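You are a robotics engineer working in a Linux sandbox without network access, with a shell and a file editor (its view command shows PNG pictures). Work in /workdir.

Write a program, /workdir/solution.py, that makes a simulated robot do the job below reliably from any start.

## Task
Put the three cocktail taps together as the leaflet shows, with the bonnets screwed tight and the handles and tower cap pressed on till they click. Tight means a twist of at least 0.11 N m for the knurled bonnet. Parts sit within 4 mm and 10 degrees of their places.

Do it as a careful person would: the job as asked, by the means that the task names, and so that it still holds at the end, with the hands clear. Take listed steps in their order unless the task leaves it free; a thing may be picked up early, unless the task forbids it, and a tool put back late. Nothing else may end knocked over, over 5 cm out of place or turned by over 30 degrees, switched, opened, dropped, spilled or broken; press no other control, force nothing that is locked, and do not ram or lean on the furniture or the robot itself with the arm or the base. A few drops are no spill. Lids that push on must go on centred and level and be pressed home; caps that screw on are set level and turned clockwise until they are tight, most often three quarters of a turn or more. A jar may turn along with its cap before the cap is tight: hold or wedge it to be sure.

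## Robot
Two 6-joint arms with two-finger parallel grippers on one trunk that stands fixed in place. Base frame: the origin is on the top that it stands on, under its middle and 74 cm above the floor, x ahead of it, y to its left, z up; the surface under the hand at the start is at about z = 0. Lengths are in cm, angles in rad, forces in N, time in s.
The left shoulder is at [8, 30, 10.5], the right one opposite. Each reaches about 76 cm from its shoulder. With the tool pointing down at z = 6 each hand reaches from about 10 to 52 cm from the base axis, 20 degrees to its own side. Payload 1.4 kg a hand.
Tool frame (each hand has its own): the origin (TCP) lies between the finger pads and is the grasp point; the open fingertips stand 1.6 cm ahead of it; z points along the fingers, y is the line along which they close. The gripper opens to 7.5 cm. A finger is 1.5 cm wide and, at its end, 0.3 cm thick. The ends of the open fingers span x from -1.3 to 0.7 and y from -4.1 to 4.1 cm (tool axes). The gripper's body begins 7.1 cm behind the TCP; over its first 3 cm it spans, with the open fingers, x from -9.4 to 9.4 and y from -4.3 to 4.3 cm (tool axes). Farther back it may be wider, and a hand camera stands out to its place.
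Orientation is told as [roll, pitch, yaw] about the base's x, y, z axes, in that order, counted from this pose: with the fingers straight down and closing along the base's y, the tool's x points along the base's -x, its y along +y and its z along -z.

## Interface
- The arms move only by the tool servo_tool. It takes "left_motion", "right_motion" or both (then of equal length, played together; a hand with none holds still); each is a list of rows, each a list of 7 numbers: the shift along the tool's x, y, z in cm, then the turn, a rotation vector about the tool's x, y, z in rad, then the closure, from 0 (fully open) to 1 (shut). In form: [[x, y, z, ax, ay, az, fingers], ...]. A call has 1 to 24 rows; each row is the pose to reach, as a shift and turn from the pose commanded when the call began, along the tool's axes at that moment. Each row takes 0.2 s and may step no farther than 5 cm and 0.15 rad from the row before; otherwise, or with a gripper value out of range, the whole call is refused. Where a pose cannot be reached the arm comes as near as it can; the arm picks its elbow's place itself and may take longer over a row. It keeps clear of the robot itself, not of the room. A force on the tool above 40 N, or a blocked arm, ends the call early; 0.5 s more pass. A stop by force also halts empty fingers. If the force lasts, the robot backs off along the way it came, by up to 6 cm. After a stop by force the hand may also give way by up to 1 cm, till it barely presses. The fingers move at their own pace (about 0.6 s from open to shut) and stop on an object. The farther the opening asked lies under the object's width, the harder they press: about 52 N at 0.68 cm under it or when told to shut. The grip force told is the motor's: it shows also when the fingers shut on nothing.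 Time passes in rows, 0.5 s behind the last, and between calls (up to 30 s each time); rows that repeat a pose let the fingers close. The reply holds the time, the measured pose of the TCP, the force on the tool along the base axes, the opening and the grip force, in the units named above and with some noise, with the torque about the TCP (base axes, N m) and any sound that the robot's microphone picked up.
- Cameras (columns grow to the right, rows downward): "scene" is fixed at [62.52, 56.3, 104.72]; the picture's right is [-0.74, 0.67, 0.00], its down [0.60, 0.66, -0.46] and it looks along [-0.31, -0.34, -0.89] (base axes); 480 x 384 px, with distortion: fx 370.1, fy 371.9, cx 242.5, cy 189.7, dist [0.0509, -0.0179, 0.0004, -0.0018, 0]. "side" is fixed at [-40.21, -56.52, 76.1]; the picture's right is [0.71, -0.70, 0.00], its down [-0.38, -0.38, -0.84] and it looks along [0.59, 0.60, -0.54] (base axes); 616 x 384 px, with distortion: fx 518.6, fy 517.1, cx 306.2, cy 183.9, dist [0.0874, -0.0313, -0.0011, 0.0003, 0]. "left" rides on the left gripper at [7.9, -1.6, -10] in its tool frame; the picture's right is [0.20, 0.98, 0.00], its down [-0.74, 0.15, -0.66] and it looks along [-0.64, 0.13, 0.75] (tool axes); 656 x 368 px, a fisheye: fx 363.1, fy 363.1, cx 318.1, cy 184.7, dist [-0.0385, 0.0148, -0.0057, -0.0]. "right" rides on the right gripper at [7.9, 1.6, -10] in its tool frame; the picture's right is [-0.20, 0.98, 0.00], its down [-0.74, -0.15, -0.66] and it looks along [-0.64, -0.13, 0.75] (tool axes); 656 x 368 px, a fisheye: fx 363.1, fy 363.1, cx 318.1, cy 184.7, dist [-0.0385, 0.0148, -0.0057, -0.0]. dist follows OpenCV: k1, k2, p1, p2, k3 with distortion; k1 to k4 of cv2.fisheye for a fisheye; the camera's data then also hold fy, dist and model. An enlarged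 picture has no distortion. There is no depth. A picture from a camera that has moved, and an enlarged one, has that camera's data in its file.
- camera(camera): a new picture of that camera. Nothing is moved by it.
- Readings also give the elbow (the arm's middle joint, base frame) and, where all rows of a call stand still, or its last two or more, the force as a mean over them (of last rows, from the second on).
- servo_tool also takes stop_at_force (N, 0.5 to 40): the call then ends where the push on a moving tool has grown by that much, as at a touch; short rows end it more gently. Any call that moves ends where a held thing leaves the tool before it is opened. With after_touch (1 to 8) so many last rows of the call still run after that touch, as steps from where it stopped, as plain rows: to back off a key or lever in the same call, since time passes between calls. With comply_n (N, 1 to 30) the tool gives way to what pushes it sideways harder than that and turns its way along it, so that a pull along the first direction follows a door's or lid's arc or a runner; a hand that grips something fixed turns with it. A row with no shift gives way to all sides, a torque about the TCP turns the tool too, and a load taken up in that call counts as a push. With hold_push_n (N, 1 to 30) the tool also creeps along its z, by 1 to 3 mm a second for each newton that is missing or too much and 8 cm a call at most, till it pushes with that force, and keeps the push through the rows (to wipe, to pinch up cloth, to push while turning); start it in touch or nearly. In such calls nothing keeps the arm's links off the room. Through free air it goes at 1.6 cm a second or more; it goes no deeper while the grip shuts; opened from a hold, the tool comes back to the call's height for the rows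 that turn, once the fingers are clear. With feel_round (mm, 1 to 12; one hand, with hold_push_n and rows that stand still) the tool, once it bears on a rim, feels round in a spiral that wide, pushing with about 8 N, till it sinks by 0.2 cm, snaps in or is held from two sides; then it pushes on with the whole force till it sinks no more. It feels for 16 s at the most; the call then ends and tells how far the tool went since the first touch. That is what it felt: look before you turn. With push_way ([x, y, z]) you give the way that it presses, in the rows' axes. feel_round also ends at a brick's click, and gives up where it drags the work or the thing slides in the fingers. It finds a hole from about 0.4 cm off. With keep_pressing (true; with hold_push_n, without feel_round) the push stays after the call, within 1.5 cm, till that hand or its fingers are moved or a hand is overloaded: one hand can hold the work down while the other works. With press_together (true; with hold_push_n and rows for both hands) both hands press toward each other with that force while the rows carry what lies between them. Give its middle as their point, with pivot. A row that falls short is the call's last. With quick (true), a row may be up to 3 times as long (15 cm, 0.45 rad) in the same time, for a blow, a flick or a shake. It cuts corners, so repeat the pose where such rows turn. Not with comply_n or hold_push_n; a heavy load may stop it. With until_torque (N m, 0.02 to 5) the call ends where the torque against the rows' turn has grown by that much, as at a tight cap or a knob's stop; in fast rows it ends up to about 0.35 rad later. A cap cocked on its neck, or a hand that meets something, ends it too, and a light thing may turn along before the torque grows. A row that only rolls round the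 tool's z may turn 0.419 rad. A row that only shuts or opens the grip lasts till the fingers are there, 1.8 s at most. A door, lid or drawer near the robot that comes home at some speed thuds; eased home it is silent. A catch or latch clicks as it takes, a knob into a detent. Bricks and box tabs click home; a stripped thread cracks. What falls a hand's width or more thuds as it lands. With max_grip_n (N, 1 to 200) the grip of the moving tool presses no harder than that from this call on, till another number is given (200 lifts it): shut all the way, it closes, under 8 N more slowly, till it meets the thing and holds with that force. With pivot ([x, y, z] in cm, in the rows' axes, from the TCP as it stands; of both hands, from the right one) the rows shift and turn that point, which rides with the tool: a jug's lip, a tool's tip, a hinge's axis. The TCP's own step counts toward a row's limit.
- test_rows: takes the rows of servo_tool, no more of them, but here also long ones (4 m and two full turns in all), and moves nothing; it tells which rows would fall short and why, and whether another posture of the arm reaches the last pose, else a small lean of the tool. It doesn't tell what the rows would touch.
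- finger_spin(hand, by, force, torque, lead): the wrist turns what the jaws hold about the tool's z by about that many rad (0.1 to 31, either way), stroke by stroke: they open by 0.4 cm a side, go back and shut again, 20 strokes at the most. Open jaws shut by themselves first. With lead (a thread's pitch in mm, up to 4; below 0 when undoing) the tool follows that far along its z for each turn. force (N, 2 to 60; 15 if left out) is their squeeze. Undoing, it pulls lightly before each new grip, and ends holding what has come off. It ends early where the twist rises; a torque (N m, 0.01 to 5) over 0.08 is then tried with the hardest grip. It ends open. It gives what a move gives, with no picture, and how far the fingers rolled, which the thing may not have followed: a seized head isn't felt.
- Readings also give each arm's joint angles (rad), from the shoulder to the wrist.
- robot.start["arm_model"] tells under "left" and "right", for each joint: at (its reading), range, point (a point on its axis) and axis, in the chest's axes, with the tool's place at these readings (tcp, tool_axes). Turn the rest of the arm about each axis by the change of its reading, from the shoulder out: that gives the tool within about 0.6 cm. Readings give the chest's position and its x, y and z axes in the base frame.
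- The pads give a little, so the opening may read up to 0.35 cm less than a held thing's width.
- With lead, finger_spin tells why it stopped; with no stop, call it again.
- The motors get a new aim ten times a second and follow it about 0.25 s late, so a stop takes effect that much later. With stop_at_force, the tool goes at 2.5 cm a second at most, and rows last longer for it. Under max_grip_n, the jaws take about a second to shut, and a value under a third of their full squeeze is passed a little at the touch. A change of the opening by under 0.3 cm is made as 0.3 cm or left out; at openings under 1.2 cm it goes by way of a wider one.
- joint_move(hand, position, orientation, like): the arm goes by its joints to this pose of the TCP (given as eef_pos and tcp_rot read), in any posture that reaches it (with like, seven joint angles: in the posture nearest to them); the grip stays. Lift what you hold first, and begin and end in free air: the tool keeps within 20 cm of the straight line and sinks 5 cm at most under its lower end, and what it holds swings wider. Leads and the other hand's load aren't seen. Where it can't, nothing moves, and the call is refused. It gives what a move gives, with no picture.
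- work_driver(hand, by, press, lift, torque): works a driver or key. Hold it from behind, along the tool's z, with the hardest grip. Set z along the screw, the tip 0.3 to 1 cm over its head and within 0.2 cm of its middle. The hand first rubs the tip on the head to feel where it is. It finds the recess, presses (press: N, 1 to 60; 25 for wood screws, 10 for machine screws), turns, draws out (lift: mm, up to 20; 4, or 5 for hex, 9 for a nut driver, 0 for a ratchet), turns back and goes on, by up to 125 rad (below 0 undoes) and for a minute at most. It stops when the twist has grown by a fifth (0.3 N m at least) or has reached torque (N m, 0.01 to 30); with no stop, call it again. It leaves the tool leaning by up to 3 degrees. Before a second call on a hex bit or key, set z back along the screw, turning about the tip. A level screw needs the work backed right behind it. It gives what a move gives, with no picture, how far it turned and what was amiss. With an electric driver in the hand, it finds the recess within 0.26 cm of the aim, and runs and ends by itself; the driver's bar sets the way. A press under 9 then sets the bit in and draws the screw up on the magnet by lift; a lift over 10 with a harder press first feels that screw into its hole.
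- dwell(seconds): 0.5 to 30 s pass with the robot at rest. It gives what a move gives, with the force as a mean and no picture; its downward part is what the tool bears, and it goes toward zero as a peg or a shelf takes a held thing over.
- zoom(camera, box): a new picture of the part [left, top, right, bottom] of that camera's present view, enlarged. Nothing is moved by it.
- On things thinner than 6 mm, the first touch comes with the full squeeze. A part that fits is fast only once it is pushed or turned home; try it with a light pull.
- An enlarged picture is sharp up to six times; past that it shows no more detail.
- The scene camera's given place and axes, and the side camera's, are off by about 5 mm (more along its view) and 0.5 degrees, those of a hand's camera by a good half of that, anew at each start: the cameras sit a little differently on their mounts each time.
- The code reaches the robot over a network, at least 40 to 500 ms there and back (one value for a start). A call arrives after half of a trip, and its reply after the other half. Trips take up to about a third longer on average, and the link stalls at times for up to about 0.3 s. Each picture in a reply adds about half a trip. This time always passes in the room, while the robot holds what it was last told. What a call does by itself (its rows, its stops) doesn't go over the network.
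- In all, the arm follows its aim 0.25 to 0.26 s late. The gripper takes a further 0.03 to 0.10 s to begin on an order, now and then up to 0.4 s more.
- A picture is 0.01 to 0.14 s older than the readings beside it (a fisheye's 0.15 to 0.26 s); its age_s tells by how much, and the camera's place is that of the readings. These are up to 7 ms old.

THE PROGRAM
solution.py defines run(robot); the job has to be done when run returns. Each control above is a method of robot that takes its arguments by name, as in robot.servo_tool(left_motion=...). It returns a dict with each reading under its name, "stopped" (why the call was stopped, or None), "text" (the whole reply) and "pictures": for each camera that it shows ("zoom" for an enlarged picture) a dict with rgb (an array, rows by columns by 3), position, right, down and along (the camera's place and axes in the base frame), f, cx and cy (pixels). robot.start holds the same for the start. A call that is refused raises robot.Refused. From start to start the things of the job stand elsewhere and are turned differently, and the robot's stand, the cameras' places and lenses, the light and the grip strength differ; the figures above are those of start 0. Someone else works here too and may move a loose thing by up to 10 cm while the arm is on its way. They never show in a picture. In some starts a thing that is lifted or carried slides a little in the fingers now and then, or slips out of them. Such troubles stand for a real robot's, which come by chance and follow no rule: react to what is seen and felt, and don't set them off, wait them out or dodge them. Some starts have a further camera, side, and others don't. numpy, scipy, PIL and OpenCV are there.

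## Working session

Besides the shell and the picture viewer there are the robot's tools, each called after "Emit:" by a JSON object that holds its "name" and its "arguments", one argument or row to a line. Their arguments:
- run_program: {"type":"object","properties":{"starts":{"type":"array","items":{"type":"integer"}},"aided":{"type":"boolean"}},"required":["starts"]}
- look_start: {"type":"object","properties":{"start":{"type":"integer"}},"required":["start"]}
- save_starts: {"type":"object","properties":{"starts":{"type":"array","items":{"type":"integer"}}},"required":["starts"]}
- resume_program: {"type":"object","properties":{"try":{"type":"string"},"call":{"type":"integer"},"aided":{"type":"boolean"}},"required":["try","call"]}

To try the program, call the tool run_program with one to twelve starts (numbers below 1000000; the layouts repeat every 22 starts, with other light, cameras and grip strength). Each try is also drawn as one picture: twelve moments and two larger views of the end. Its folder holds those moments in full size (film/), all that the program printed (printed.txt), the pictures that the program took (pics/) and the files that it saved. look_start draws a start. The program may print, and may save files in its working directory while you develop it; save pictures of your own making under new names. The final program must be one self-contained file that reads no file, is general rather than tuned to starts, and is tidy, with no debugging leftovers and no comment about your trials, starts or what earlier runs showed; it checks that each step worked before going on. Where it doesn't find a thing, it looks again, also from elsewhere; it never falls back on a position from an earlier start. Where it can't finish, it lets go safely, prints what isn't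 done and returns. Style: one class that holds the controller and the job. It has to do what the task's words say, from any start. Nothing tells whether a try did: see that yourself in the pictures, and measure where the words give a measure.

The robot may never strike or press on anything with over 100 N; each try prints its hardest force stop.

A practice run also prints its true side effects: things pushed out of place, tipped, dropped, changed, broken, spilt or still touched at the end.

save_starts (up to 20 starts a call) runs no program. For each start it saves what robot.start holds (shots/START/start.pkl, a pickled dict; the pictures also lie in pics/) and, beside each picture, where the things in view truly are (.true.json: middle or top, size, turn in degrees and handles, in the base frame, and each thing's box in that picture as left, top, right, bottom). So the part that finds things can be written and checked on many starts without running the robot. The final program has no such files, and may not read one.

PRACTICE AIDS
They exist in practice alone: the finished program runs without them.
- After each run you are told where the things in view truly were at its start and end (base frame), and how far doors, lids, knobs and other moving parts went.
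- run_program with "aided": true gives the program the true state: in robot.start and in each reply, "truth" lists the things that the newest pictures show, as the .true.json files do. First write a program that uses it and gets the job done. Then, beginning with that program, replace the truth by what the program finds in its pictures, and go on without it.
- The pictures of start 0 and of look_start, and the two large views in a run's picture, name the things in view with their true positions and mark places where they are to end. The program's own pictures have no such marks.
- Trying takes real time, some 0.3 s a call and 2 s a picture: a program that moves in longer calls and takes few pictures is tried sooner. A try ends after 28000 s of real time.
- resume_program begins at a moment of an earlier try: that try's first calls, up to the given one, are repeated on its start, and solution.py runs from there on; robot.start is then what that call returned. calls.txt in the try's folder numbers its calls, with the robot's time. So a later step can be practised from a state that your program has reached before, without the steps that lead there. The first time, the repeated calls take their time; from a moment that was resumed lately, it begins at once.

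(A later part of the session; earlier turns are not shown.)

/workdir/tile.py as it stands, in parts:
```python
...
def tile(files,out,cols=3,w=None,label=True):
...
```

View /workdir/view/a.png

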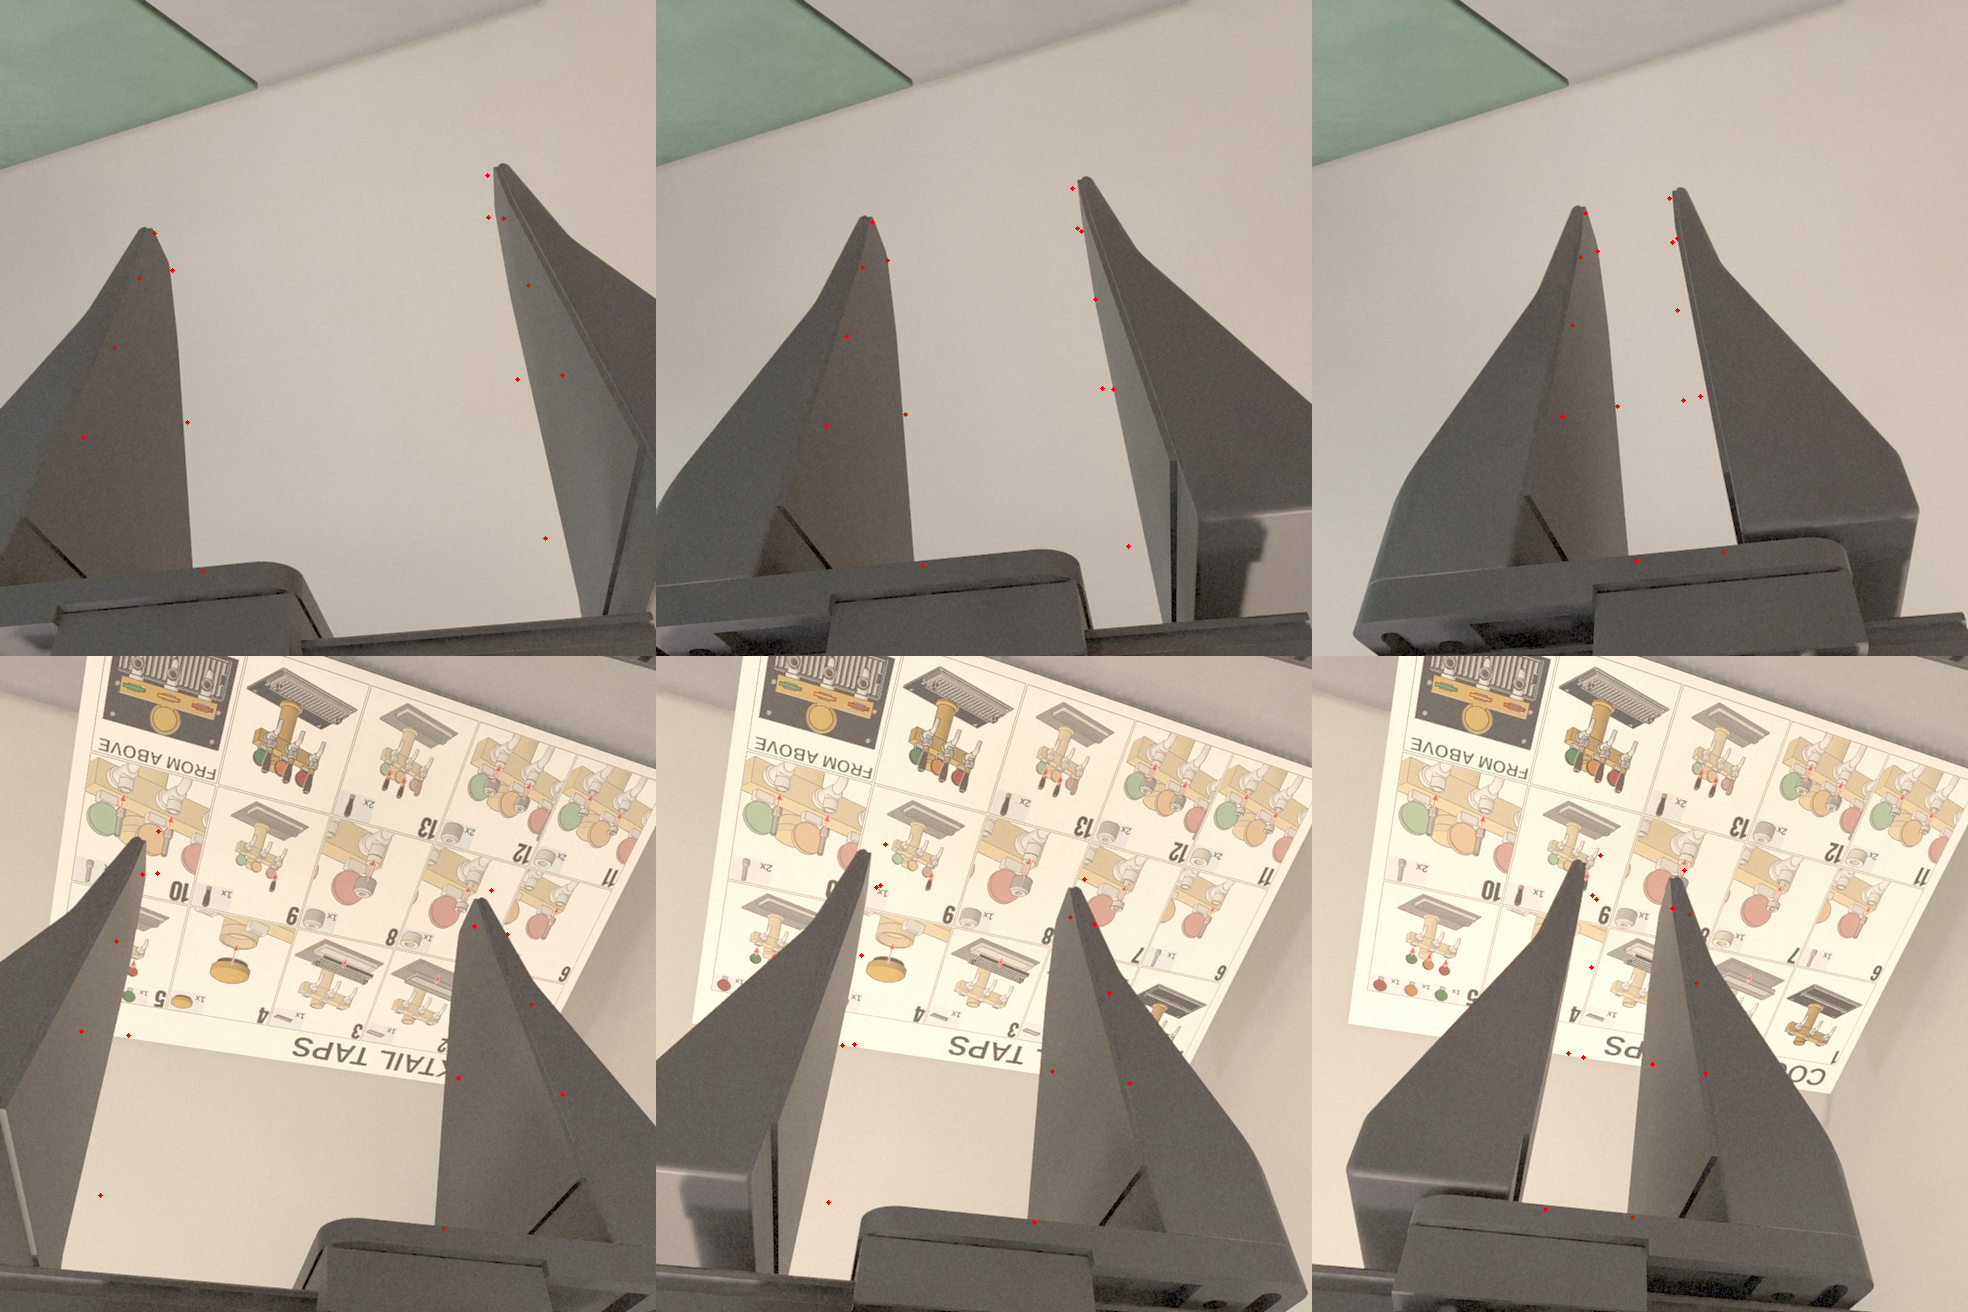

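```bash
cd /workdir; ls; wc -l *.py; cat mk.sh; cat kin.py; cat lib0.py
```

```text
ba0.py
kin.py
lib0.py
mk.sh
mont.py
p2.py
p3.py
p4.py
pics
refine.py
runs
shots
solution.py
start0
survey.py
survey2.py
t1.pkl
t1.py
t2.pkl
t2.py
t3.py
t3_3.pkl
t3_6.pkl
t4.py
t5.py
t6.py
tile.py
tower.py
view
vis.py
   36 ba0.py
   34 kin.py
   48 lib0.py
   13 mont.py
   22 p2.py
   20 p3.py
   18 p4.py
   23 refine.py
  100 solution.py
   17 survey.py
    7 survey2.py
   20 t1.py
   22 t2.py
   18 t3.py
   27 t4.py
   13 t5.py
   14 t6.py
   16 tile.py
   38 tower.py
  100 vis.py
  606 total
#!/bin/bash
# concatenates dev modules into solution.py
cat "$@" | grep -v -E '^from (vis|tower|kin|lib0|refine|parts) import' > solution.py
import numpy as np, pickle
from scipy.spatial.transform import Rotation as Rot
from scipy.optimize import least_squares
R0=np.diag([-1.,1.,-1.])
def rpy2R(r): return Rot.from_euler('xyz',r).as_matrix()@R0
def R2rpy(R): return Rot.from_matrix(R@R0.T).as_euler('xyz')
def rod(a,t):
    K=np.array([[0,-a[2],a[1]],[a[2],0,-a[0]],[-a[1],a[0],0]])
    return np.eye(3)+np.sin(t)*K+(1-np.cos(t))*K@K
J=[0,1,3,4,5,6]
class Kin:
    def __init__(s,st,h):
        m=st['arm_model'][h]; c=np.array(st['chest position'])
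        s.at=np.array(m['at'])[J]; s.rng=np.array(m['range'])[J]
        s.pt=np.array(m['point'])[J]+c; s.ax=np.array(m['axis'])[J]; s.ax/=np.linalg.norm(s.ax,axis=1)[:,None]
        s.tcp=np.array(m['tcp'])+c; s.R=Rot.from_matrix(np.array(m['tool_axes']).T).as_matrix()
    def fk(s,q,full=False):
        R=np.eye(3); t=np.zeros(3); P=[];A=[]
        for i in range(6):
            P.append(R@s.pt[i]+t); A.append(R@s.ax[i])
            Q=rod(s.ax[i],q[i]-s.at[i]); t=t+R@(s.pt[i]-Q@s.pt[i]); R=R@Q
        p=R@s.tcp+t; Rt=R@s.R
        return (p,Rt,np.array(P),np.array(A)) if full else (p,Rt)
    def ik(s,p,R,q=None,n=60):
        q=s.at.copy() if q is None else q.copy()
        for _ in range(n):
            a,B,P,A=s.fk(q,True)
            e=np.r_[p-a,10*Rot.from_matrix(R@B.T).as_rotvec()]
            if np.abs(e).max()<1e-4: break
            Jm=np.vstack([np.cross(A,a-P).T,10*A.T])
            d=np.linalg.solve(Jm.T@Jm+0.05*np.eye(6),Jm.T@e)
            q=q+d*min(1,0.4/np.abs(d).max())
        marg=np.minimum(q-s.rng[:,0],s.rng[:,1]-q)
        return q,np.abs(e).max(),marg
import numpy as np, cv2, pickle, time
from scipy.spatial.transform import Rotation as Rot
R0=np.diag([-1.,1.,-1.])
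def rpy2R(r): return Rot.from_euler('xyz',r).as_matrix()@R0
def R2rpy(R): return Rot.from_matrix(R@R0.T).as_euler('xyz')
def TY(tilt,yaw): return rpy2R([0,-np.radians(tilt),np.radians(yaw)])
LOG=[]
def save(): pickle.dump(LOG,open('log.pkl','wb'))
class Arm:
    def __init__(s,robot,h):
        s.r=robot; s.h=h; st=robot.start
        s.p=np.array(st[h+'_eef_pos'],float); s.R=rpy2R(st[h+'_tcp_rot']); s.g=0.; s.last=st
    def go(s,p=None,R=None,g=None,step=3.,hold=0,**kw):
        p=s.p if p is None else np.array(p,float); R=s.R if R is None else R
        g=s.g if g is None else g
        while True:
            d=s.R.T@(p-s.p); w=Rot.from_matrix(s.R.T@R).as_rotvec()
            n=max(1,int(np.ceil(max(np.linalg.norm(d)/step,np.linalg.norm(w)/0.14))))
            m=min(n,24-hold)
            rows=[[*(d*k/n),*(w*k/n),g] for k in range(1,m+1)]
            rows+=[rows[-1]]*hold
            rows=[[float(x) for x in r] for r in rows]
            s.last=s.r.servo_tool(**{s.h+'_motion':rows},**kw)
            s.p=s.p+s.R@(d*m/n); s.R=s.R@Rot.from_rotvec(w*m/n).as_matrix(); s.g=g
            if m==n or s.last['stopped']: return s.last
    def rep(s,tag=''):
        r=s.last; h=s.h
        e=np.array(r[h+'_eef_pos'])-s.p; w=Rot.from_matrix(rpy2R(r[h+'_tcp_rot'])@s.R.T).as_rotvec()
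        print(tag,h[0],'t',r['t'],'cmd',s.p.round(2),'err',e.round(2),np.degrees(w).round(1),'F',r[h+'_wrist_force'],'T',r[h+'_ft_torque'],'w',r[h+'_width'],r['stopped'] or '',[k for k in r if 'reach' in k] or '')
    def snap(s,box=None,tag='',cam=None):
        cam=cam or s.h
        r=s.r.camera(camera=cam) if box is None else s.r.zoom(camera=cam,box=[float(b) for b in box])
        pic=r['pictures'][cam if box is None else 'zoom']
        LOG.append(dict(tag=tag,h=s.h,cam=cam,pic=pic,read={k:v for k,v in s.last.items() if k not in('pictures',)},truth=r.get('truth')))
        return pic
CAM={'left':np.array([7.9,-1.6,-10]),'right':np.array([7.9,1.6,-10])}
def fishbox(c,P,half):
    d=np.array(P,float)-c['position']; x,y,z=d@c['right'],d@c['down'],d@c['along']; r=np.hypot(x,y); t=np.arctan2(r,z); k=c['dist']
    td=t*(1+k[0]*t**2+k[1]*t**4+k[2]*t**6); u=c['cx']+c['f']*td*x/r; v=c['cy']+c['f']*td*y/r; h=c['f']*half/np.linalg.norm(d)
    return [max(0,u-h),max(0,v-h),min(656,u+h),min(368,v+h)]
def camof(a,h=None):
    h=h or a.h; st=a.r.start; c=st['pictures'][h]; R=rpy2R(a.last[h+'_tcp_rot']); Q=R@rpy2R(st[h+'_tcp_rot']).T
    return dict(c,position=np.array(a.last[h+'_eef_pos'])+R@CAM[h],right=Q@c['right'],down=Q@c['down'],along=Q@c['along'])
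def look(a,P,half,tag=''): return a.snap(fishbox(camof(a),P,half),tag)
def aim(a,P,dist,tilt,yaw,up=.25):
    R=TY(tilt,yaw); d=np.array([-.64+up*.74,.13*(1 if a.h=='left' else -1),.75+up*.66]); d/=np.linalg.norm(d)
    p=np.array(P)-R@(CAM[a.h]+dist*d); a.go(p,R,hold=2)
    if any('reach' in k for k in a.last): a.rep(); a.p=np.array(a.last[a.h+'_eef_pos']); a.R=rpy2R(a.last[a.h+'_tcp_rot'])
```

```bash
cd /workdir; cat vis.py; cat tower.py; cat refine.py
```

```text
import numpy as np, cv2
from scipy.spatial.transform import Rotation as Rot
X,Y,Z=np.eye(3)
def T(p=(0,0,0),R=None):
    M=np.eye(4); M[:3,3]=p
    if R is not None: M[:3,:3]=R
    return M
def rv(w): return cv2.Rodrigues(np.array(w,float))[0]
def tw(x): return T(x[:3],rv(x[3:]))
def ap(M,P): return np.asarray(P,float)@M[:3,:3].T+M[:3,3]
inv=np.linalg.inv
def campose(c):
    R=Rot.from_matrix(np.array([c['right'],c['down'],c['along']]).T).as_matrix()
    return T(c['position'],R)
def proj(c,Q): return np.stack([c['cx']+c['f']*Q[...,0]/Q[...,2],c['cy']+c['f']*Q[...,1]/Q[...,2]],-1)
def box(lo,hi): return np.c_[np.vstack([np.eye(3),-np.eye(3)]),np.r_[hi,-np.array(lo)]]
def rod(a,b,r,n=12):
    a=np.array(a,float); b=np.array(b,float); d=(b-a)/np.linalg.norm(b-a); u=np.cross(d,Y if abs(d[1])<.9 else X); u/=np.linalg.norm(u); v=np.cross(d,u)
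    t=np.arange(n)*2*np.pi/n; N=np.outer(np.cos(t),u)+np.outer(np.sin(t),v)
    return np.vstack([np.c_[N,N@a+r*np.cos(np.pi/n)],[*d,d@b],[*-d,-d@a]])
def hidden(P,eye,solids,slack=.04):
    D=eye-P; h=np.zeros(len(P),bool)
    for S in solids:
        num=S[:,3]-slack-P@S[:,:3].T; den=D@S[:,:3].T
        t=num/np.where(np.abs(den)<1e-9,1e-9,den)
        h|=np.maximum(np.where(den<-1e-9,t,0).max(1),0)<np.minimum(np.where(den>=-1e-9,t,1).min(1),1)
    return h
def seg(a,b,n):
    a=np.array(a,float); b=np.array(b,float); t=(np.arange(n)+.5)[:,None]/n
    return a+t*(b-a),np.tile((b-a)/np.linalg.norm(b-a),(n,1))
def circ(c,r,n,u=X,v=Y):
    t=(np.arange(n)+.5)[:,None]*2*np.pi/n
    return np.array(c)+r*(np.cos(t)*u+np.sin(t)*v),-np.sin(t)*u+np.cos(t)*v
def sil(a,b,r,n,eye):
    a=np.array(a,float); b=np.array(b,float); d=(b-a)/np.linalg.norm(b-a); e=eye-a; e=e-d*(e@d); L=np.linalg.norm(e); e/=L
    c=min(r/L,1); out=[]
    for s in (1,-1):
        o=r*(c*e+s*np.sqrt(1-c*c)*np.cross(d,e)); out.append(seg(a+o,b+o,n))
    return out
def rect(x0,x1,y0,y1,z,nx,ny):
    return [seg((x0,y0,z),(x1,y0,z),nx),seg((x0,y1,z),(x1,y1,z),nx),seg((x0,y0,z),(x0,y1,z),ny),seg((x1,y0,z),(x1,y1,z),ny)]
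def prep(c):
    if 'img' not in c:
        g=cv2.GaussianBlur(np.ascontiguousarray(c['rgb']).astype(np.float32),(0,0),.6)
        c['img']=np.sqrt(g+4)
    return c['img']
def profiles(c,uv,nrm,half,step=.5):
    img=prep(c); k=np.arange(-half-1,half+1+1e-6,step); tan=nrm[:,::-1]*[1,-1]; acc=0
    for t in (-2,-1,0,1,2):
        m=(uv[:,None]+k[None,:,None]*nrm[:,None]+t*tan[:,None]).astype(np.float32)
        acc=acc+cv2.remap(img,m[...,0],m[...,1],cv2.INTER_LINEAR,borderMode=cv2.BORDER_REPLICATE)/5
    d=acc[:,2:]-acc[:,:-2]
    return k[1:-1],np.linalg.norm(d,axis=2)/(2*step)
def peaks(k,s,low=.12):
    pk=(s[:,1:-1]>s[:,:-2])&(s[:,1:-1]>=s[:,2:])&(s[:,1:-1]>low)
    den=s[:,:-2]-2*s[:,1:-1]+s[:,2:]
    off=k[1:-1]+(k[1]-k[0])*np.clip(.5*(s[:,:-2]-s[:,2:])/np.where(den<0,den,-1),-.5,.5)
    w=np.where(pk,s[:,1:-1]**2/(s[:,1:-1]**2+.5**2),0)
    return off,w
def image_edges(c,M,P,D):
    Q=ap(M,P); uv=proj(c,Q); t=proj(c,Q+.01*D@M[:3,:3].T)-uv; t/=np.linalg.norm(t,axis=1)[:,None]+1e-12
    H,W=c['rgb'].shape[:2]
    ok=(Q[:,2]>2)&(uv[:,0]>3)&(uv[:,0]<W-4)&(uv[:,1]>3)&(uv[:,1]<H-4)
    return Q,uv,t[:,::-1]*[1,-1],ok
def fit(c,M,model,sched=(6,3,1.5,.8),prior=None,mask=None):
    """M: object->camera."""
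    for sg in sched:
        P,D=model(inv(M)[:3,3])
        Q,uv,n,ok=image_edges(c,M,P,D)
        if mask is not None: ok[ok]&=~mask[uv[ok,1].astype(int),uv[ok,0].astype(int)]
        Q,uv,n=Q[ok],uv[ok],n[ok]
        off,w=peaks(*profiles(c,uv,n,int(3*sg+2)))
        g=c['f']/Q[:,2:]*np.c_[n,-(n*Q[:,:2]).sum(1)/Q[:,2]]; ctr=Q.mean(0)
        Jm=np.c_[g,np.cross(Q-ctr,g)]; x=np.zeros(6)
        for it in range(8):
            r=off-(Jm@x)[:,None]; a=w*np.exp(-.5*(r/sg)**2); tot=a.sum(1); W=tot/(tot+.15); tgt=(a*off).sum(1)/(tot+1e-9)
            A=Jm.T@(Jm*W[:,None])+np.diag([.5]*3+[50]*3)*sg; x=np.linalg.solve(A,Jm.T@(W*tgt))
        M=T(ctr)@tw(x)@T(-ctr)@M
    return M,W.mean(),len(W)
def gradients(c,sg,scale):
    img=cv2.resize(prep(c),None,fx=1/scale,fy=1/scale,interpolation=cv2.INTER_AREA)
    gx=cv2.Sobel(img,-1,1,0)/8; gy=cv2.Sobel(img,-1,0,1)/8; out=[]
    for a in np.arange(8)*np.pi/8:
        s=((gx*np.cos(a)+gy*np.sin(a))**2).sum(2); t=((-gx*np.sin(a)+gy*np.cos(a))**2).sum(2)
        out.append(cv2.GaussianBlur(np.maximum(s-2*t,0)/(s+t+.4**2),(0,0),sg))
    return np.array(out)
def shift_search(c,G,scale,M,P,D,rad,mask=None):
    Q,uv,n,ok=image_edges(c,M,P,D); H,W=G.shape[1:]
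    ok=Q[:,2]>2
    b=np.round(np.arctan2(n[ok,1],n[ok,0])/(np.pi/8)).astype(int)%8; u=np.round((uv[ok]+.5)/scale-.5).astype(int)
    Gp=np.pad(G,((0,0),(2*rad,2*rad),(2*rad,2*rad)),constant_values=.12); acc=np.zeros((2*rad+1,2*rad+1),np.float32); m=0
    for bb,(x,y) in zip(b,u):
        if -rad<=x<W+rad and -rad<=y<H+rad: acc+=Gp[bb,y+rad:y+3*rad+1,x+rad:x+3*rad+1]-.12; m+=1
    i=np.unravel_index(acc.argmax(),acc.shape)
    return acc[i],np.array([i[1]-rad,i[0]-rad])*scale
def draw(c,M,model,col=(0,255,0),im=None,k=1):
    if im is None: im=cv2.resize(np.ascontiguousarray(c['rgb'][:,:,::-1]),None,fx=k,fy=k,interpolation=cv2.INTER_CUBIC)
    P,D=model(inv(M)[:3,3]); Q,uv,n,ok=image_edges(c,M,P,D)
    for p in uv[ok]: cv2.circle(im,tuple(np.round(((p+.5)*k-.5)*16).astype(int)),16,col,-1,cv2.LINE_AA,4)
    return im
from vis import *
PAR={'sp': 7.8, 'fx': -10.027, 'fz': 19.4, 'fro': 0.999, 'fri': 0.667, 'sx': -4.795, 'sz': 19.999, 'sw': 0.685, 'sl': 1.381, 'hw': 0.272, 'hl': 0.916, 'colz': 19.965, 'cr': 2.577, 'cri': 2.218, 'bx0': -6.561, 'bx1': -3.041, 'by': 10.753, 'bz0': 14.701, 'bz1': 18.513, 'br': 0.414, 'px0': -17.344, 'px1': 3.653, 'py': 13.501, 'pz': 0.39, 'wx0': -4.798, 'wx1': 2.029, 'wy': 11.537, 'wz': 0.6, 'wr': 0.48, 'fr': 3.427, 'footz': 0.973, 'az': 16.4, 'ar': 1.1}
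def solids(p):
    S=[box((p['px0'],-p['py'],0),(p['px1'],p['py'],p['pz'])),rod((0,0,0),(0,0,p['colz']),p['cr'],24),box((-3.2,-1.6,15),(-1,1.6,18.4))]
    b=p['br']*.6; s=.5**.5
    B=box((p['bx0'],-p['by'],p['bz0']),(p['bx1'],p['by'],p['bz1']))
    B=np.vstack([B]+[[*(B[i,:3]+B[j,:3])*s,(B[i,3]+B[j,3]-b)*s] for i in range(6) for j in range(i) if i%3!=j%3]); S.append(B)
    for y in (p['sp'],0,-p['sp']):
        S+=[box((p['sx']-p['sw'],y-p['sl'],18),(p['sx']+p['sw'],y+p['sl'],p['sz'])),rod((p['fx'],y,16.5),(p['fx'],y,p['fz']),p['fro'],16),
            rod((-6.5,y,p['az']),(-11.4,y,p['az']),p['ar']+.1),rod((-6.5,y,p['az']),(-7.7,y,p['az']),1.6),rod((-11.2,y,p['az']),(-12.5,y,15.3),.9),rod((-12.4,y,15.8),(-13.2,y,12.3),.75)]
    return S
def edges(p,eye):
    E=rect(p['px0'],p['px1'],-p['py'],p['py'],p['pz'],20,24)
    E+=[circ((0,0,p['colz']),p['cr'],40),circ((0,0,p['colz']),p['cri'],36),circ((0,0,p['footz']),p['fr'],36)]+sil((0,0,2),(0,0,19.9),p['cr'],36,eye)
    for x in (p['wx0'],p['wx1']):
        for y in (p['wy'],-p['wy']): E.append(circ((x,y,p['wz']),p['wr'],8))
    r=p['br']; xs=(p['bx0']+r,p['bx1']-r); ys=(-p['by']+r,p['by']-r); zs=(p['bz0']+r,p['bz1']-r)
    for x in xs:
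        for z in zs: E+=sil((x,ys[0],z),(x,ys[1],z),r,44,eye)
        for y in ys: E+=sil((x,y,zs[0]),(x,y,zs[1]),r,8,eye)
    for y in ys:
        for z in zs: E+=sil((xs[0],y,z),(xs[1],y,z),r,7,eye)
    for y in (p['sp'],0,-p['sp']):
        E+=[circ((p['fx'],y,p['fz']),p['fro'],24),circ((p['fx'],y,p['fz']),p['fri'],20)]+sil((p['fx'],y,17.7),(p['fx'],y,p['fz']-.1),p['fro'],6,eye)
        E+=rect(p['sx']-p['hw'],p['sx']+p['hw'],y-p['hl'],y+p['hl'],p['sz'],2,6)+rect(p['sx']-p['sw'],p['sx']+p['sw'],y-p['sl'],y+p['sl'],p['sz'],4,7)
        for a in (-1,1):
            for b in (-1,1):
                c=np.array((p['sx']+a*p['sw'],y+b*p['sl'],0)); 
                P,D=seg(c+Z*18.8,c+Z*(p['sz']-.1),3)
                e=eye-c
                if (e[0]*a>0)==(e[1]*b>0): P=P*[1,1,0]+[0,0,16]
                E.append((P,D))
    return np.vstack([e[0] for e in E]),np.vstack([e[1] for e in E])
def make(p=PAR):
    S=solids(p)
    def model(eye):
        P,D=edges(p,eye); k=~hidden(P,eye,S); return P[k],D[k]
    return model
from vis import *
def refine(views,par,edges,solids,free,sched=(3,3,2,2,1.5,1.5,1,1,.8,.8),verbose=True,pw=20,posew=1.):
    """views: list of [pic,M,mask]"""
    par=dict(par); n=len(free)
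    for sg in sched:
        A=np.zeros((n,n)); b=np.zeros(n); keep=[]; S=solids(par); qs=[]
        for v in views:
            c,M,mask=v; eye=inv(M)[:3,3]; P,D=edges(par,eye); k=~hidden(P,eye,S)
            Q,uv,nr,ok=image_edges(c,M,P,D); ok&=k
            if mask is not None: ok[ok]&=~mask[uv[ok,1].astype(int),uv[ok,0].astype(int)]
            Q,uv,nr=Q[ok],uv[ok],nr[ok]
            off,w=peaks(*profiles(c,uv,nr,int(3*sg+2)))
            g=c['f']/Q[:,2:]*np.c_[nr,-(nr*Q[:,:2]).sum(1)/Q[:,2]]; ctr=Q.mean(0); Jm=np.c_[g,np.cross(Q-ctr,g)]
            Jp=np.array([(((edges({**par,f:par[f]+1e-3},eye)[0]-P)[ok]@M[:3,:3].T)*g).sum(1)/1e-3 for f in free]).T
            Jp[np.abs(Jp)>1e3]=0
            a=w*np.exp(-.5*(off/sg)**2); tot=a.sum(1); W=tot/(tot+.15); tgt=(a*off).sum(1)/(tot+1e-9); qs.append(W.mean())
            Hm=inv(Jm.T@(Jm*W[:,None])+posew*np.diag([.5]*3+[50]*3)); B=Jm.T@(Jp*W[:,None]); gm=Jm.T@(W*tgt)
            A+=Jp.T@(Jp*W[:,None])-B.T@Hm@B; b+=Jp.T@(W*tgt)-B.T@Hm@gm; keep.append((Hm,B,gm,ctr))
        x=np.linalg.solve(A+pw*np.eye(n),b)*1.3
        for f,d in zip(free,x): par[f]+=d
        for v,(Hm,B,gm,ctr) in zip(views,keep): v[1]=T(ctr)@tw(Hm@(gm-B@x))@T(-ctr)@v[1]
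    if verbose: print({k:round(float(v),3) for k,v in par.items()}); print(np.round(qs,2))
    return par
```

View /workdir/start0/pics/000_scene.png

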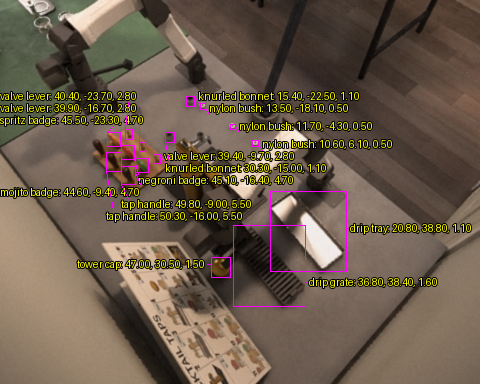

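```bash
cd /workdir; ls runs; ls runs/008_start6/pics | head -50; python3 -c "
import pickle
L=pickle.load(open('runs/008_start6/log.pkl','rb'))
print(len(L))
for i,e in enumerate(L[1:],1): print(i,e['tag'],e['h'],e['pic']['rgb'].shape,round(e['pic']['f']),e['read'][e['h']+'_eef_pos'],e['read'][e['h']+'_tcp_rot'])
print(L[0].keys())
print(L[0]['arm_model'])
for t in L[0]['truth']: print(t)
"; cat tile.py; ls view | head -80
```

```text
002_start1
003_start0
004_start6
005_start16
005_start3
005_start6
005_start9
006_start6
007_start3
007_start6
008_start6
009_start3
000_left.json
000_left.png
000_right.json
000_right.png
000_scene.json
000_scene.png
000_side.json
000_side.png
003_zoom.json
003_zoom.png
006_zoom.json
006_zoom.png
008_zoom.json
008_zoom.png
010_zoom.json
010_zoom.png
013_zoom.json
013_zoom.png
015_zoom.json
015_zoom.png
016_zoom.json
016_zoom.png
020_zoom.json
020_zoom.png
022_zoom.json
022_zoom.png
025_zoom.json
025_zoom.png
029_zoom.json
029_zoom.png
031_zoom.json
031_zoom.png
034_zoom.json
034_zoom.png
036_zoom.json
036_zoom.png
037_zoom.json
037_zoom.png
039_zoom.json
039_zoom.png
042_zoom.json
042_zoom.png
045_zoom.json
045_zoom.png
19
1 rack right (656, 656, 3) 479 [33.06, -19.99, 19.19] [0.002, -0.518, 0.007]
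2 rack right (656, 656, 3) 476 [38.12, -21.09, 20.76] [-0.009, -0.188, 0.51]
3 rack right (656, 656, 3) 519 [32.5, -25.9, 20.34] [0.0, -0.529, 0.684]
4 rack right (656, 656, 3) 470 [39.12, -22.11, 20.61] [0.064, -0.183, 0.019]
5 rack right (656, 656, 3) 528 [33.8, -15.27, 20.71] [0.0, -0.511, -0.522]
6 lever right (656, 656, 3) 1384 [30.14, -19.85, 8.43] [-0.004, -0.777, -0.003]
7 badge right (656, 656, 3) 1650 [30.14, -19.85, 8.43] [-0.004, -0.777, -0.003]
8 bush right (656, 656, 3) 2009 [23.75, -25.81, 8.27] [-0.008, 0.0, -0.007]
9 bush right (656, 656, 3) 1819 [22.18, -25.72, 6.31] [0.017, -0.415, -0.019]
10 bonnet right (656, 656, 3) 2014 [17.38, -23.29, 8.57] [-0.025, 0.265, 0.524]
11 cap left (656, 656, 3) 1404 [40.19, 34.25, 9.83] [0.0, -0.52, 0.002]
12 grate left (656, 656, 3) 464 [36.48, 39.93, 16.91] [-0.003, -0.035, 0.007]
13 grate left (656, 656, 3) 483 [33.07, 36.44, 15.93] [0.003, -0.342, 0.682]
14 grate left (656, 656, 3) 482 [30.98, 39.23, 16.01] [0.012, -0.346, 0.169]
15 grate left (656, 656, 3) 1709 [30.98, 39.23, 16.01] [0.012, -0.346, 0.169]
16 tray left (656, 656, 3) 407 [27.01, 41.72, 15.02] [-0.026, 0.129, 0.398]
17 tray left (656, 656, 3) 434 [23.62, 42.42, 14.74] [0.012, 0.173, 1.052]
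18 seat left (656, 656, 3) 421 [24.0, 19.37, 15.42] [0.22, 0.127, -0.676]
dict_keys(['start'])
import sys, cv2, numpy as np, glob
def tile(files,out,cols=3,w=None,label=True):
    ims=[cv2.imread(f) if isinstance(f,str) else f for f in files]
    if w: ims=[cv2.resize(i,(w,int(i.shape[0]*w/i.shape[1])),interpolation=cv2.INTER_AREA if w<i.shape[1] else cv2.INTER_CUBIC) for i in ims]
    H=max(i.shape[0] for i in ims); W=max(i.shape[1] for i in ims)
    o=[]
    for f,i in zip(files,ims):
        c=np.zeros((H,W,3),np.uint8); c[:i.shape[0],:i.shape[1]]=i
        if label and isinstance(f,str): cv2.putText(c,f.split('/')[-1][:-4],(4,16),0,0.5,(0,255,255),1)
        o.append(c)
    cols=min(cols,len(o))
    while len(o)%cols: o.append(np.zeros((H,W,3),np.uint8))
    cv2.imwrite(out,np.vstack([np.hstack(o[i:i+cols]) for i in range(0,len(o),cols)]))
if __name__=='__main__':
    out=sys.argv[1]; cols=int(sys.argv[2]); w=int(sys.argv[3]) or None
    tile(sys.argv[4:],out,cols,w)
a.png
b.png
m1.png
m2.png
m3.pngTraceback (most recent call last):
  File "<string>", line 7, in <module>
    print(L[0]['arm_model'])
          ~~~~^^^^^^^^^^^^^
KeyError: 'arm_model'
```

```bash
cd /workdir; python3 -c "
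import pickle,cv2,numpy as np
from tile import tile
L=pickle.load(open('runs/008_start6/log.pkl','rb'))
s=L[0]['start']
print(s.keys()); print(s['arm_model'])
for t in s['truth']: print(t)
tile([L[i]['pic']['rgb'][::-1,::-1,::-1].copy() for i in (1,3,6,7,9,10,11,13,15,16,17,18)],'view/a.png',4,480)
"; ls runs/005_start6/pics runs/004_start6/pics
```

```text
dict_keys(['stopped', 'text', 't', 'left_eef_pos', 'left_tcp_rot', 'left_wrist_force', 'left_ft_torque', 'left_width', 'left_gripper_force', 'left_joint angles', 'left_elbow', 'right_eef_pos', 'right_tcp_rot', 'right_wrist_force', 'right_ft_torque', 'right_width', 'right_gripper_force', 'right_joint angles', 'right_elbow', 'chest position', 'chest axes', 'truth', 'arm_model'])
{'left': {'at': [0.00506, 0.43092, 0.0, 1.29661, 1.4097, 1.56504, 0.00925], 'range': [[-2.58309, 3.01942], [-1.53589, 2.05949], [0.0, 0.0], [0.03491, 3.05433], [-1.53589, 1.53589], [0.03491, 3.10669], [-2.05949, 2.05949]], 'point': [[6.0, 30.0, -4.09], [8.0, 29.99, 0.0], [8.0, 29.99, 0.0], [19.03, 29.93, 23.99], [44.16, 29.8, 26.09], [48.14, 29.79, 18.71], [44.21, 29.79, 15.16]], 'axis': [[0.0, 0.0, -1.0], [0.0051, 1.0, 0.0], [0.0, 0.0, 0.0], [0.0051, 1.0, 0.0], [0.0051, 1.0, 0.0], [1.0, -0.0051, 0.0043], [-0.0042, 0.0058, 1.0]], 'slides': [False, False, False, False, False, False, False], 'tcp': [39.86, 29.69, 2.04], 'tool_axes': [[-1.0, -0.0041, -0.0042], [-0.0041, 1.0, -0.0058], [0.0042, -0.0058, -1.0]]}, 'right': {'at': [0.00314, 0.43267, 0.0, 1.27235, 1.43204, 1.56678, 0.01065], 'range': [[-2.58309, 3.01942], [-1.53589, 2.05949], [0.0, 0.0], [0.03491, 3.05433], [-1.53589, 1.53589], [0.03491, 3.10669], [-2.05949, 2.05949]], 'point': [[6.0, -30.0, -4.09], [8.0, -29.99, 0.0], [8.0, -29.99, 0.0], [19.07, -29.96, 23.97], [44.15, -29.88, 26.64],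 [48.14, -29.87, 19.26], [44.2, -29.87, 15.71]], 'axis': [[0.0, 0.0, 1.0], [-0.0031, 1.0, 0.0], [0.0, 0.0, 0.0], [-0.0031, 1.0, 0.0], [-0.0031, 1.0, 0.0], [-1.0, -0.0031, -0.0046], [0.0046, 0.0041, -1.0]], 'slides': [False, False, False, False, False, False, False], 'tcp': [39.86, -29.78, 2.59], 'tool_axes': [[-1.0, 0.0076, -0.0045], [0.0076, 1.0, 0.0041], [0.0046, 0.0041, -1.0]]}}
{'name': 'drip tray', 'centre': [22.4, 43.2, 1.1], 'size': [24.0, 9.0, 2.2], 'yaw': -107.0, 'tilt': 0, 'foot_top_z': [0.0, 2.2]}
{'name': 'drip grate', 'centre': [37.2, 42.0, 1.6], 'size': [23.0, 8.1, 3.2], 'yaw': -97.0, 'tilt': 0, 'foot_top_z': [0.0, 3.2]}
{'name': 'negroni badge', 'centre': [40.6, -21.6, 4.7], 'size': [5.0, 0.8, 6.5], 'yaw': -99.0, 'tilt': 0, 'foot_top_z': [1.4, 7.9]}
{'name': 'valve lever', 'centre': [36.5, -13.9, 2.8], 'size': [1.3, 1.3, 4.6], 'yaw': -99.0, 'tilt': 0, 'foot_top_z': [0.5, 5.1]}
{'name': 'nylon bush', 'centre': [29.1, -11.8, 0.5], 'size': [1.9, 1.9, 1.0], 'yaw': -92.0, 'tilt': 0, 'foot_top_z': [0.0, 1.0]}
{'name': 'spritz badge', 'centre': [39.5, -28.5, 4.7], 'size': [5.0, 0.8, 6.5], 'yaw': -99.0, 'tilt': 0, 'foot_top_z': [1.4, 7.9]}
{'name': 'valve lever', 'centre': [35.4, -20.8, 2.8], 'size': [1.3, 1.3, 4.6], 'yaw': -99.0, 'tilt': 0, 'foot_top_z': [0.5, 5.1]}
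{'name': 'nylon bush', 'centre': [12.0, -11.4, 0.5], 'size': [1.9, 1.9, 1.0], 'yaw': -74.0, 'tilt': 0, 'foot_top_z': [0.0, 1.0]}
{'name': 'mojito badge', 'centre': [41.7, -14.7, 4.7], 'size': [5.0, 0.8, 6.5], 'yaw': -99.0, 'tilt': 0, 'foot_top_z': [1.4, 7.9]}
{'name': 'valve lever', 'centre': [34.4, -27.7, 2.8], 'size': [1.3, 1.3, 4.6], 'yaw': -99.0, 'tilt': 0, 'foot_top_z': [0.5, 5.1]}
{'name': 'nylon bush', 'centre': [24.8, -26.9, 0.5], 'size': [1.9, 1.9, 1.0], 'yaw': -80.0, 'tilt': 0, 'foot_top_z': [0.0, 1.0]}
{'name': 'tower cap', 'centre': [48.1, 35.6, 1.5], 'size': [5.4, 5.4, 2.9], 'yaw': -78.0, 'tilt': 0, 'foot_top_z': [0.0, 2.9]}
{'name': 'knurled bonnet', 'centre': [15.3, -6.5, 1.1], 'size': [2.9, 2.9, 2.2], 'yaw': -101.0, 'tilt': 0, 'foot_top_z': [0.0, 2.2]}
{'name': 'tap handle', 'centre': [46.8, -15.5, 5.5], 'size': [2.4, 2.4, 8.2], 'yaw': -99.0, 'tilt': 0, 'foot_top_z': [1.4, 9.6]}
{'name': 'knurled bonnet', 'centre': [17.1, -24.2, 1.1], 'size': [2.9, 2.9, 2.2], 'yaw': -96.0, 'tilt': 0, 'foot_top_z': [0.0, 2.2]}
{'name': 'tap handle', 'centre': [45.7, -22.4, 5.5], 'size': [2.4, 2.4, 8.2], 'yaw': -99.0, 'tilt': 0, 'foot_top_z': [1.4, 9.6]}
runs/004_start6/pics:
000_left.json
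000_left.png
000_right.json
000_right.png
000_scene.json
000_scene.png
000_side.json
000_side.png
003_scene.json
003_scene.png
004_zoom.json
004_zoom.png
005_zoom.json
005_zoom.png
006_zoom.json
006_zoom.png
007_zoom.json
007_zoom.png
008_zoom.json
008_zoom.png
009_zoom.json
009_zoom.png
010_zoom.json
010_zoom.png

runs/005_start6/pics:
000_left.json
000_left.png
000_right.json
000_right.png
000_scene.json
000_scene.png
000_side.json
000_side.png
004_scene.json
004_scene.png
005_zoom.json
005_zoom.png
006_zoom.json
006_zoom.png
007_zoom.json
007_zoom.png
008_side.json
008_side.png
009_zoom.json
009_zoom.png
010_zoom.json
010_zoom.png
011_zoom.json
011_zoom.png
```

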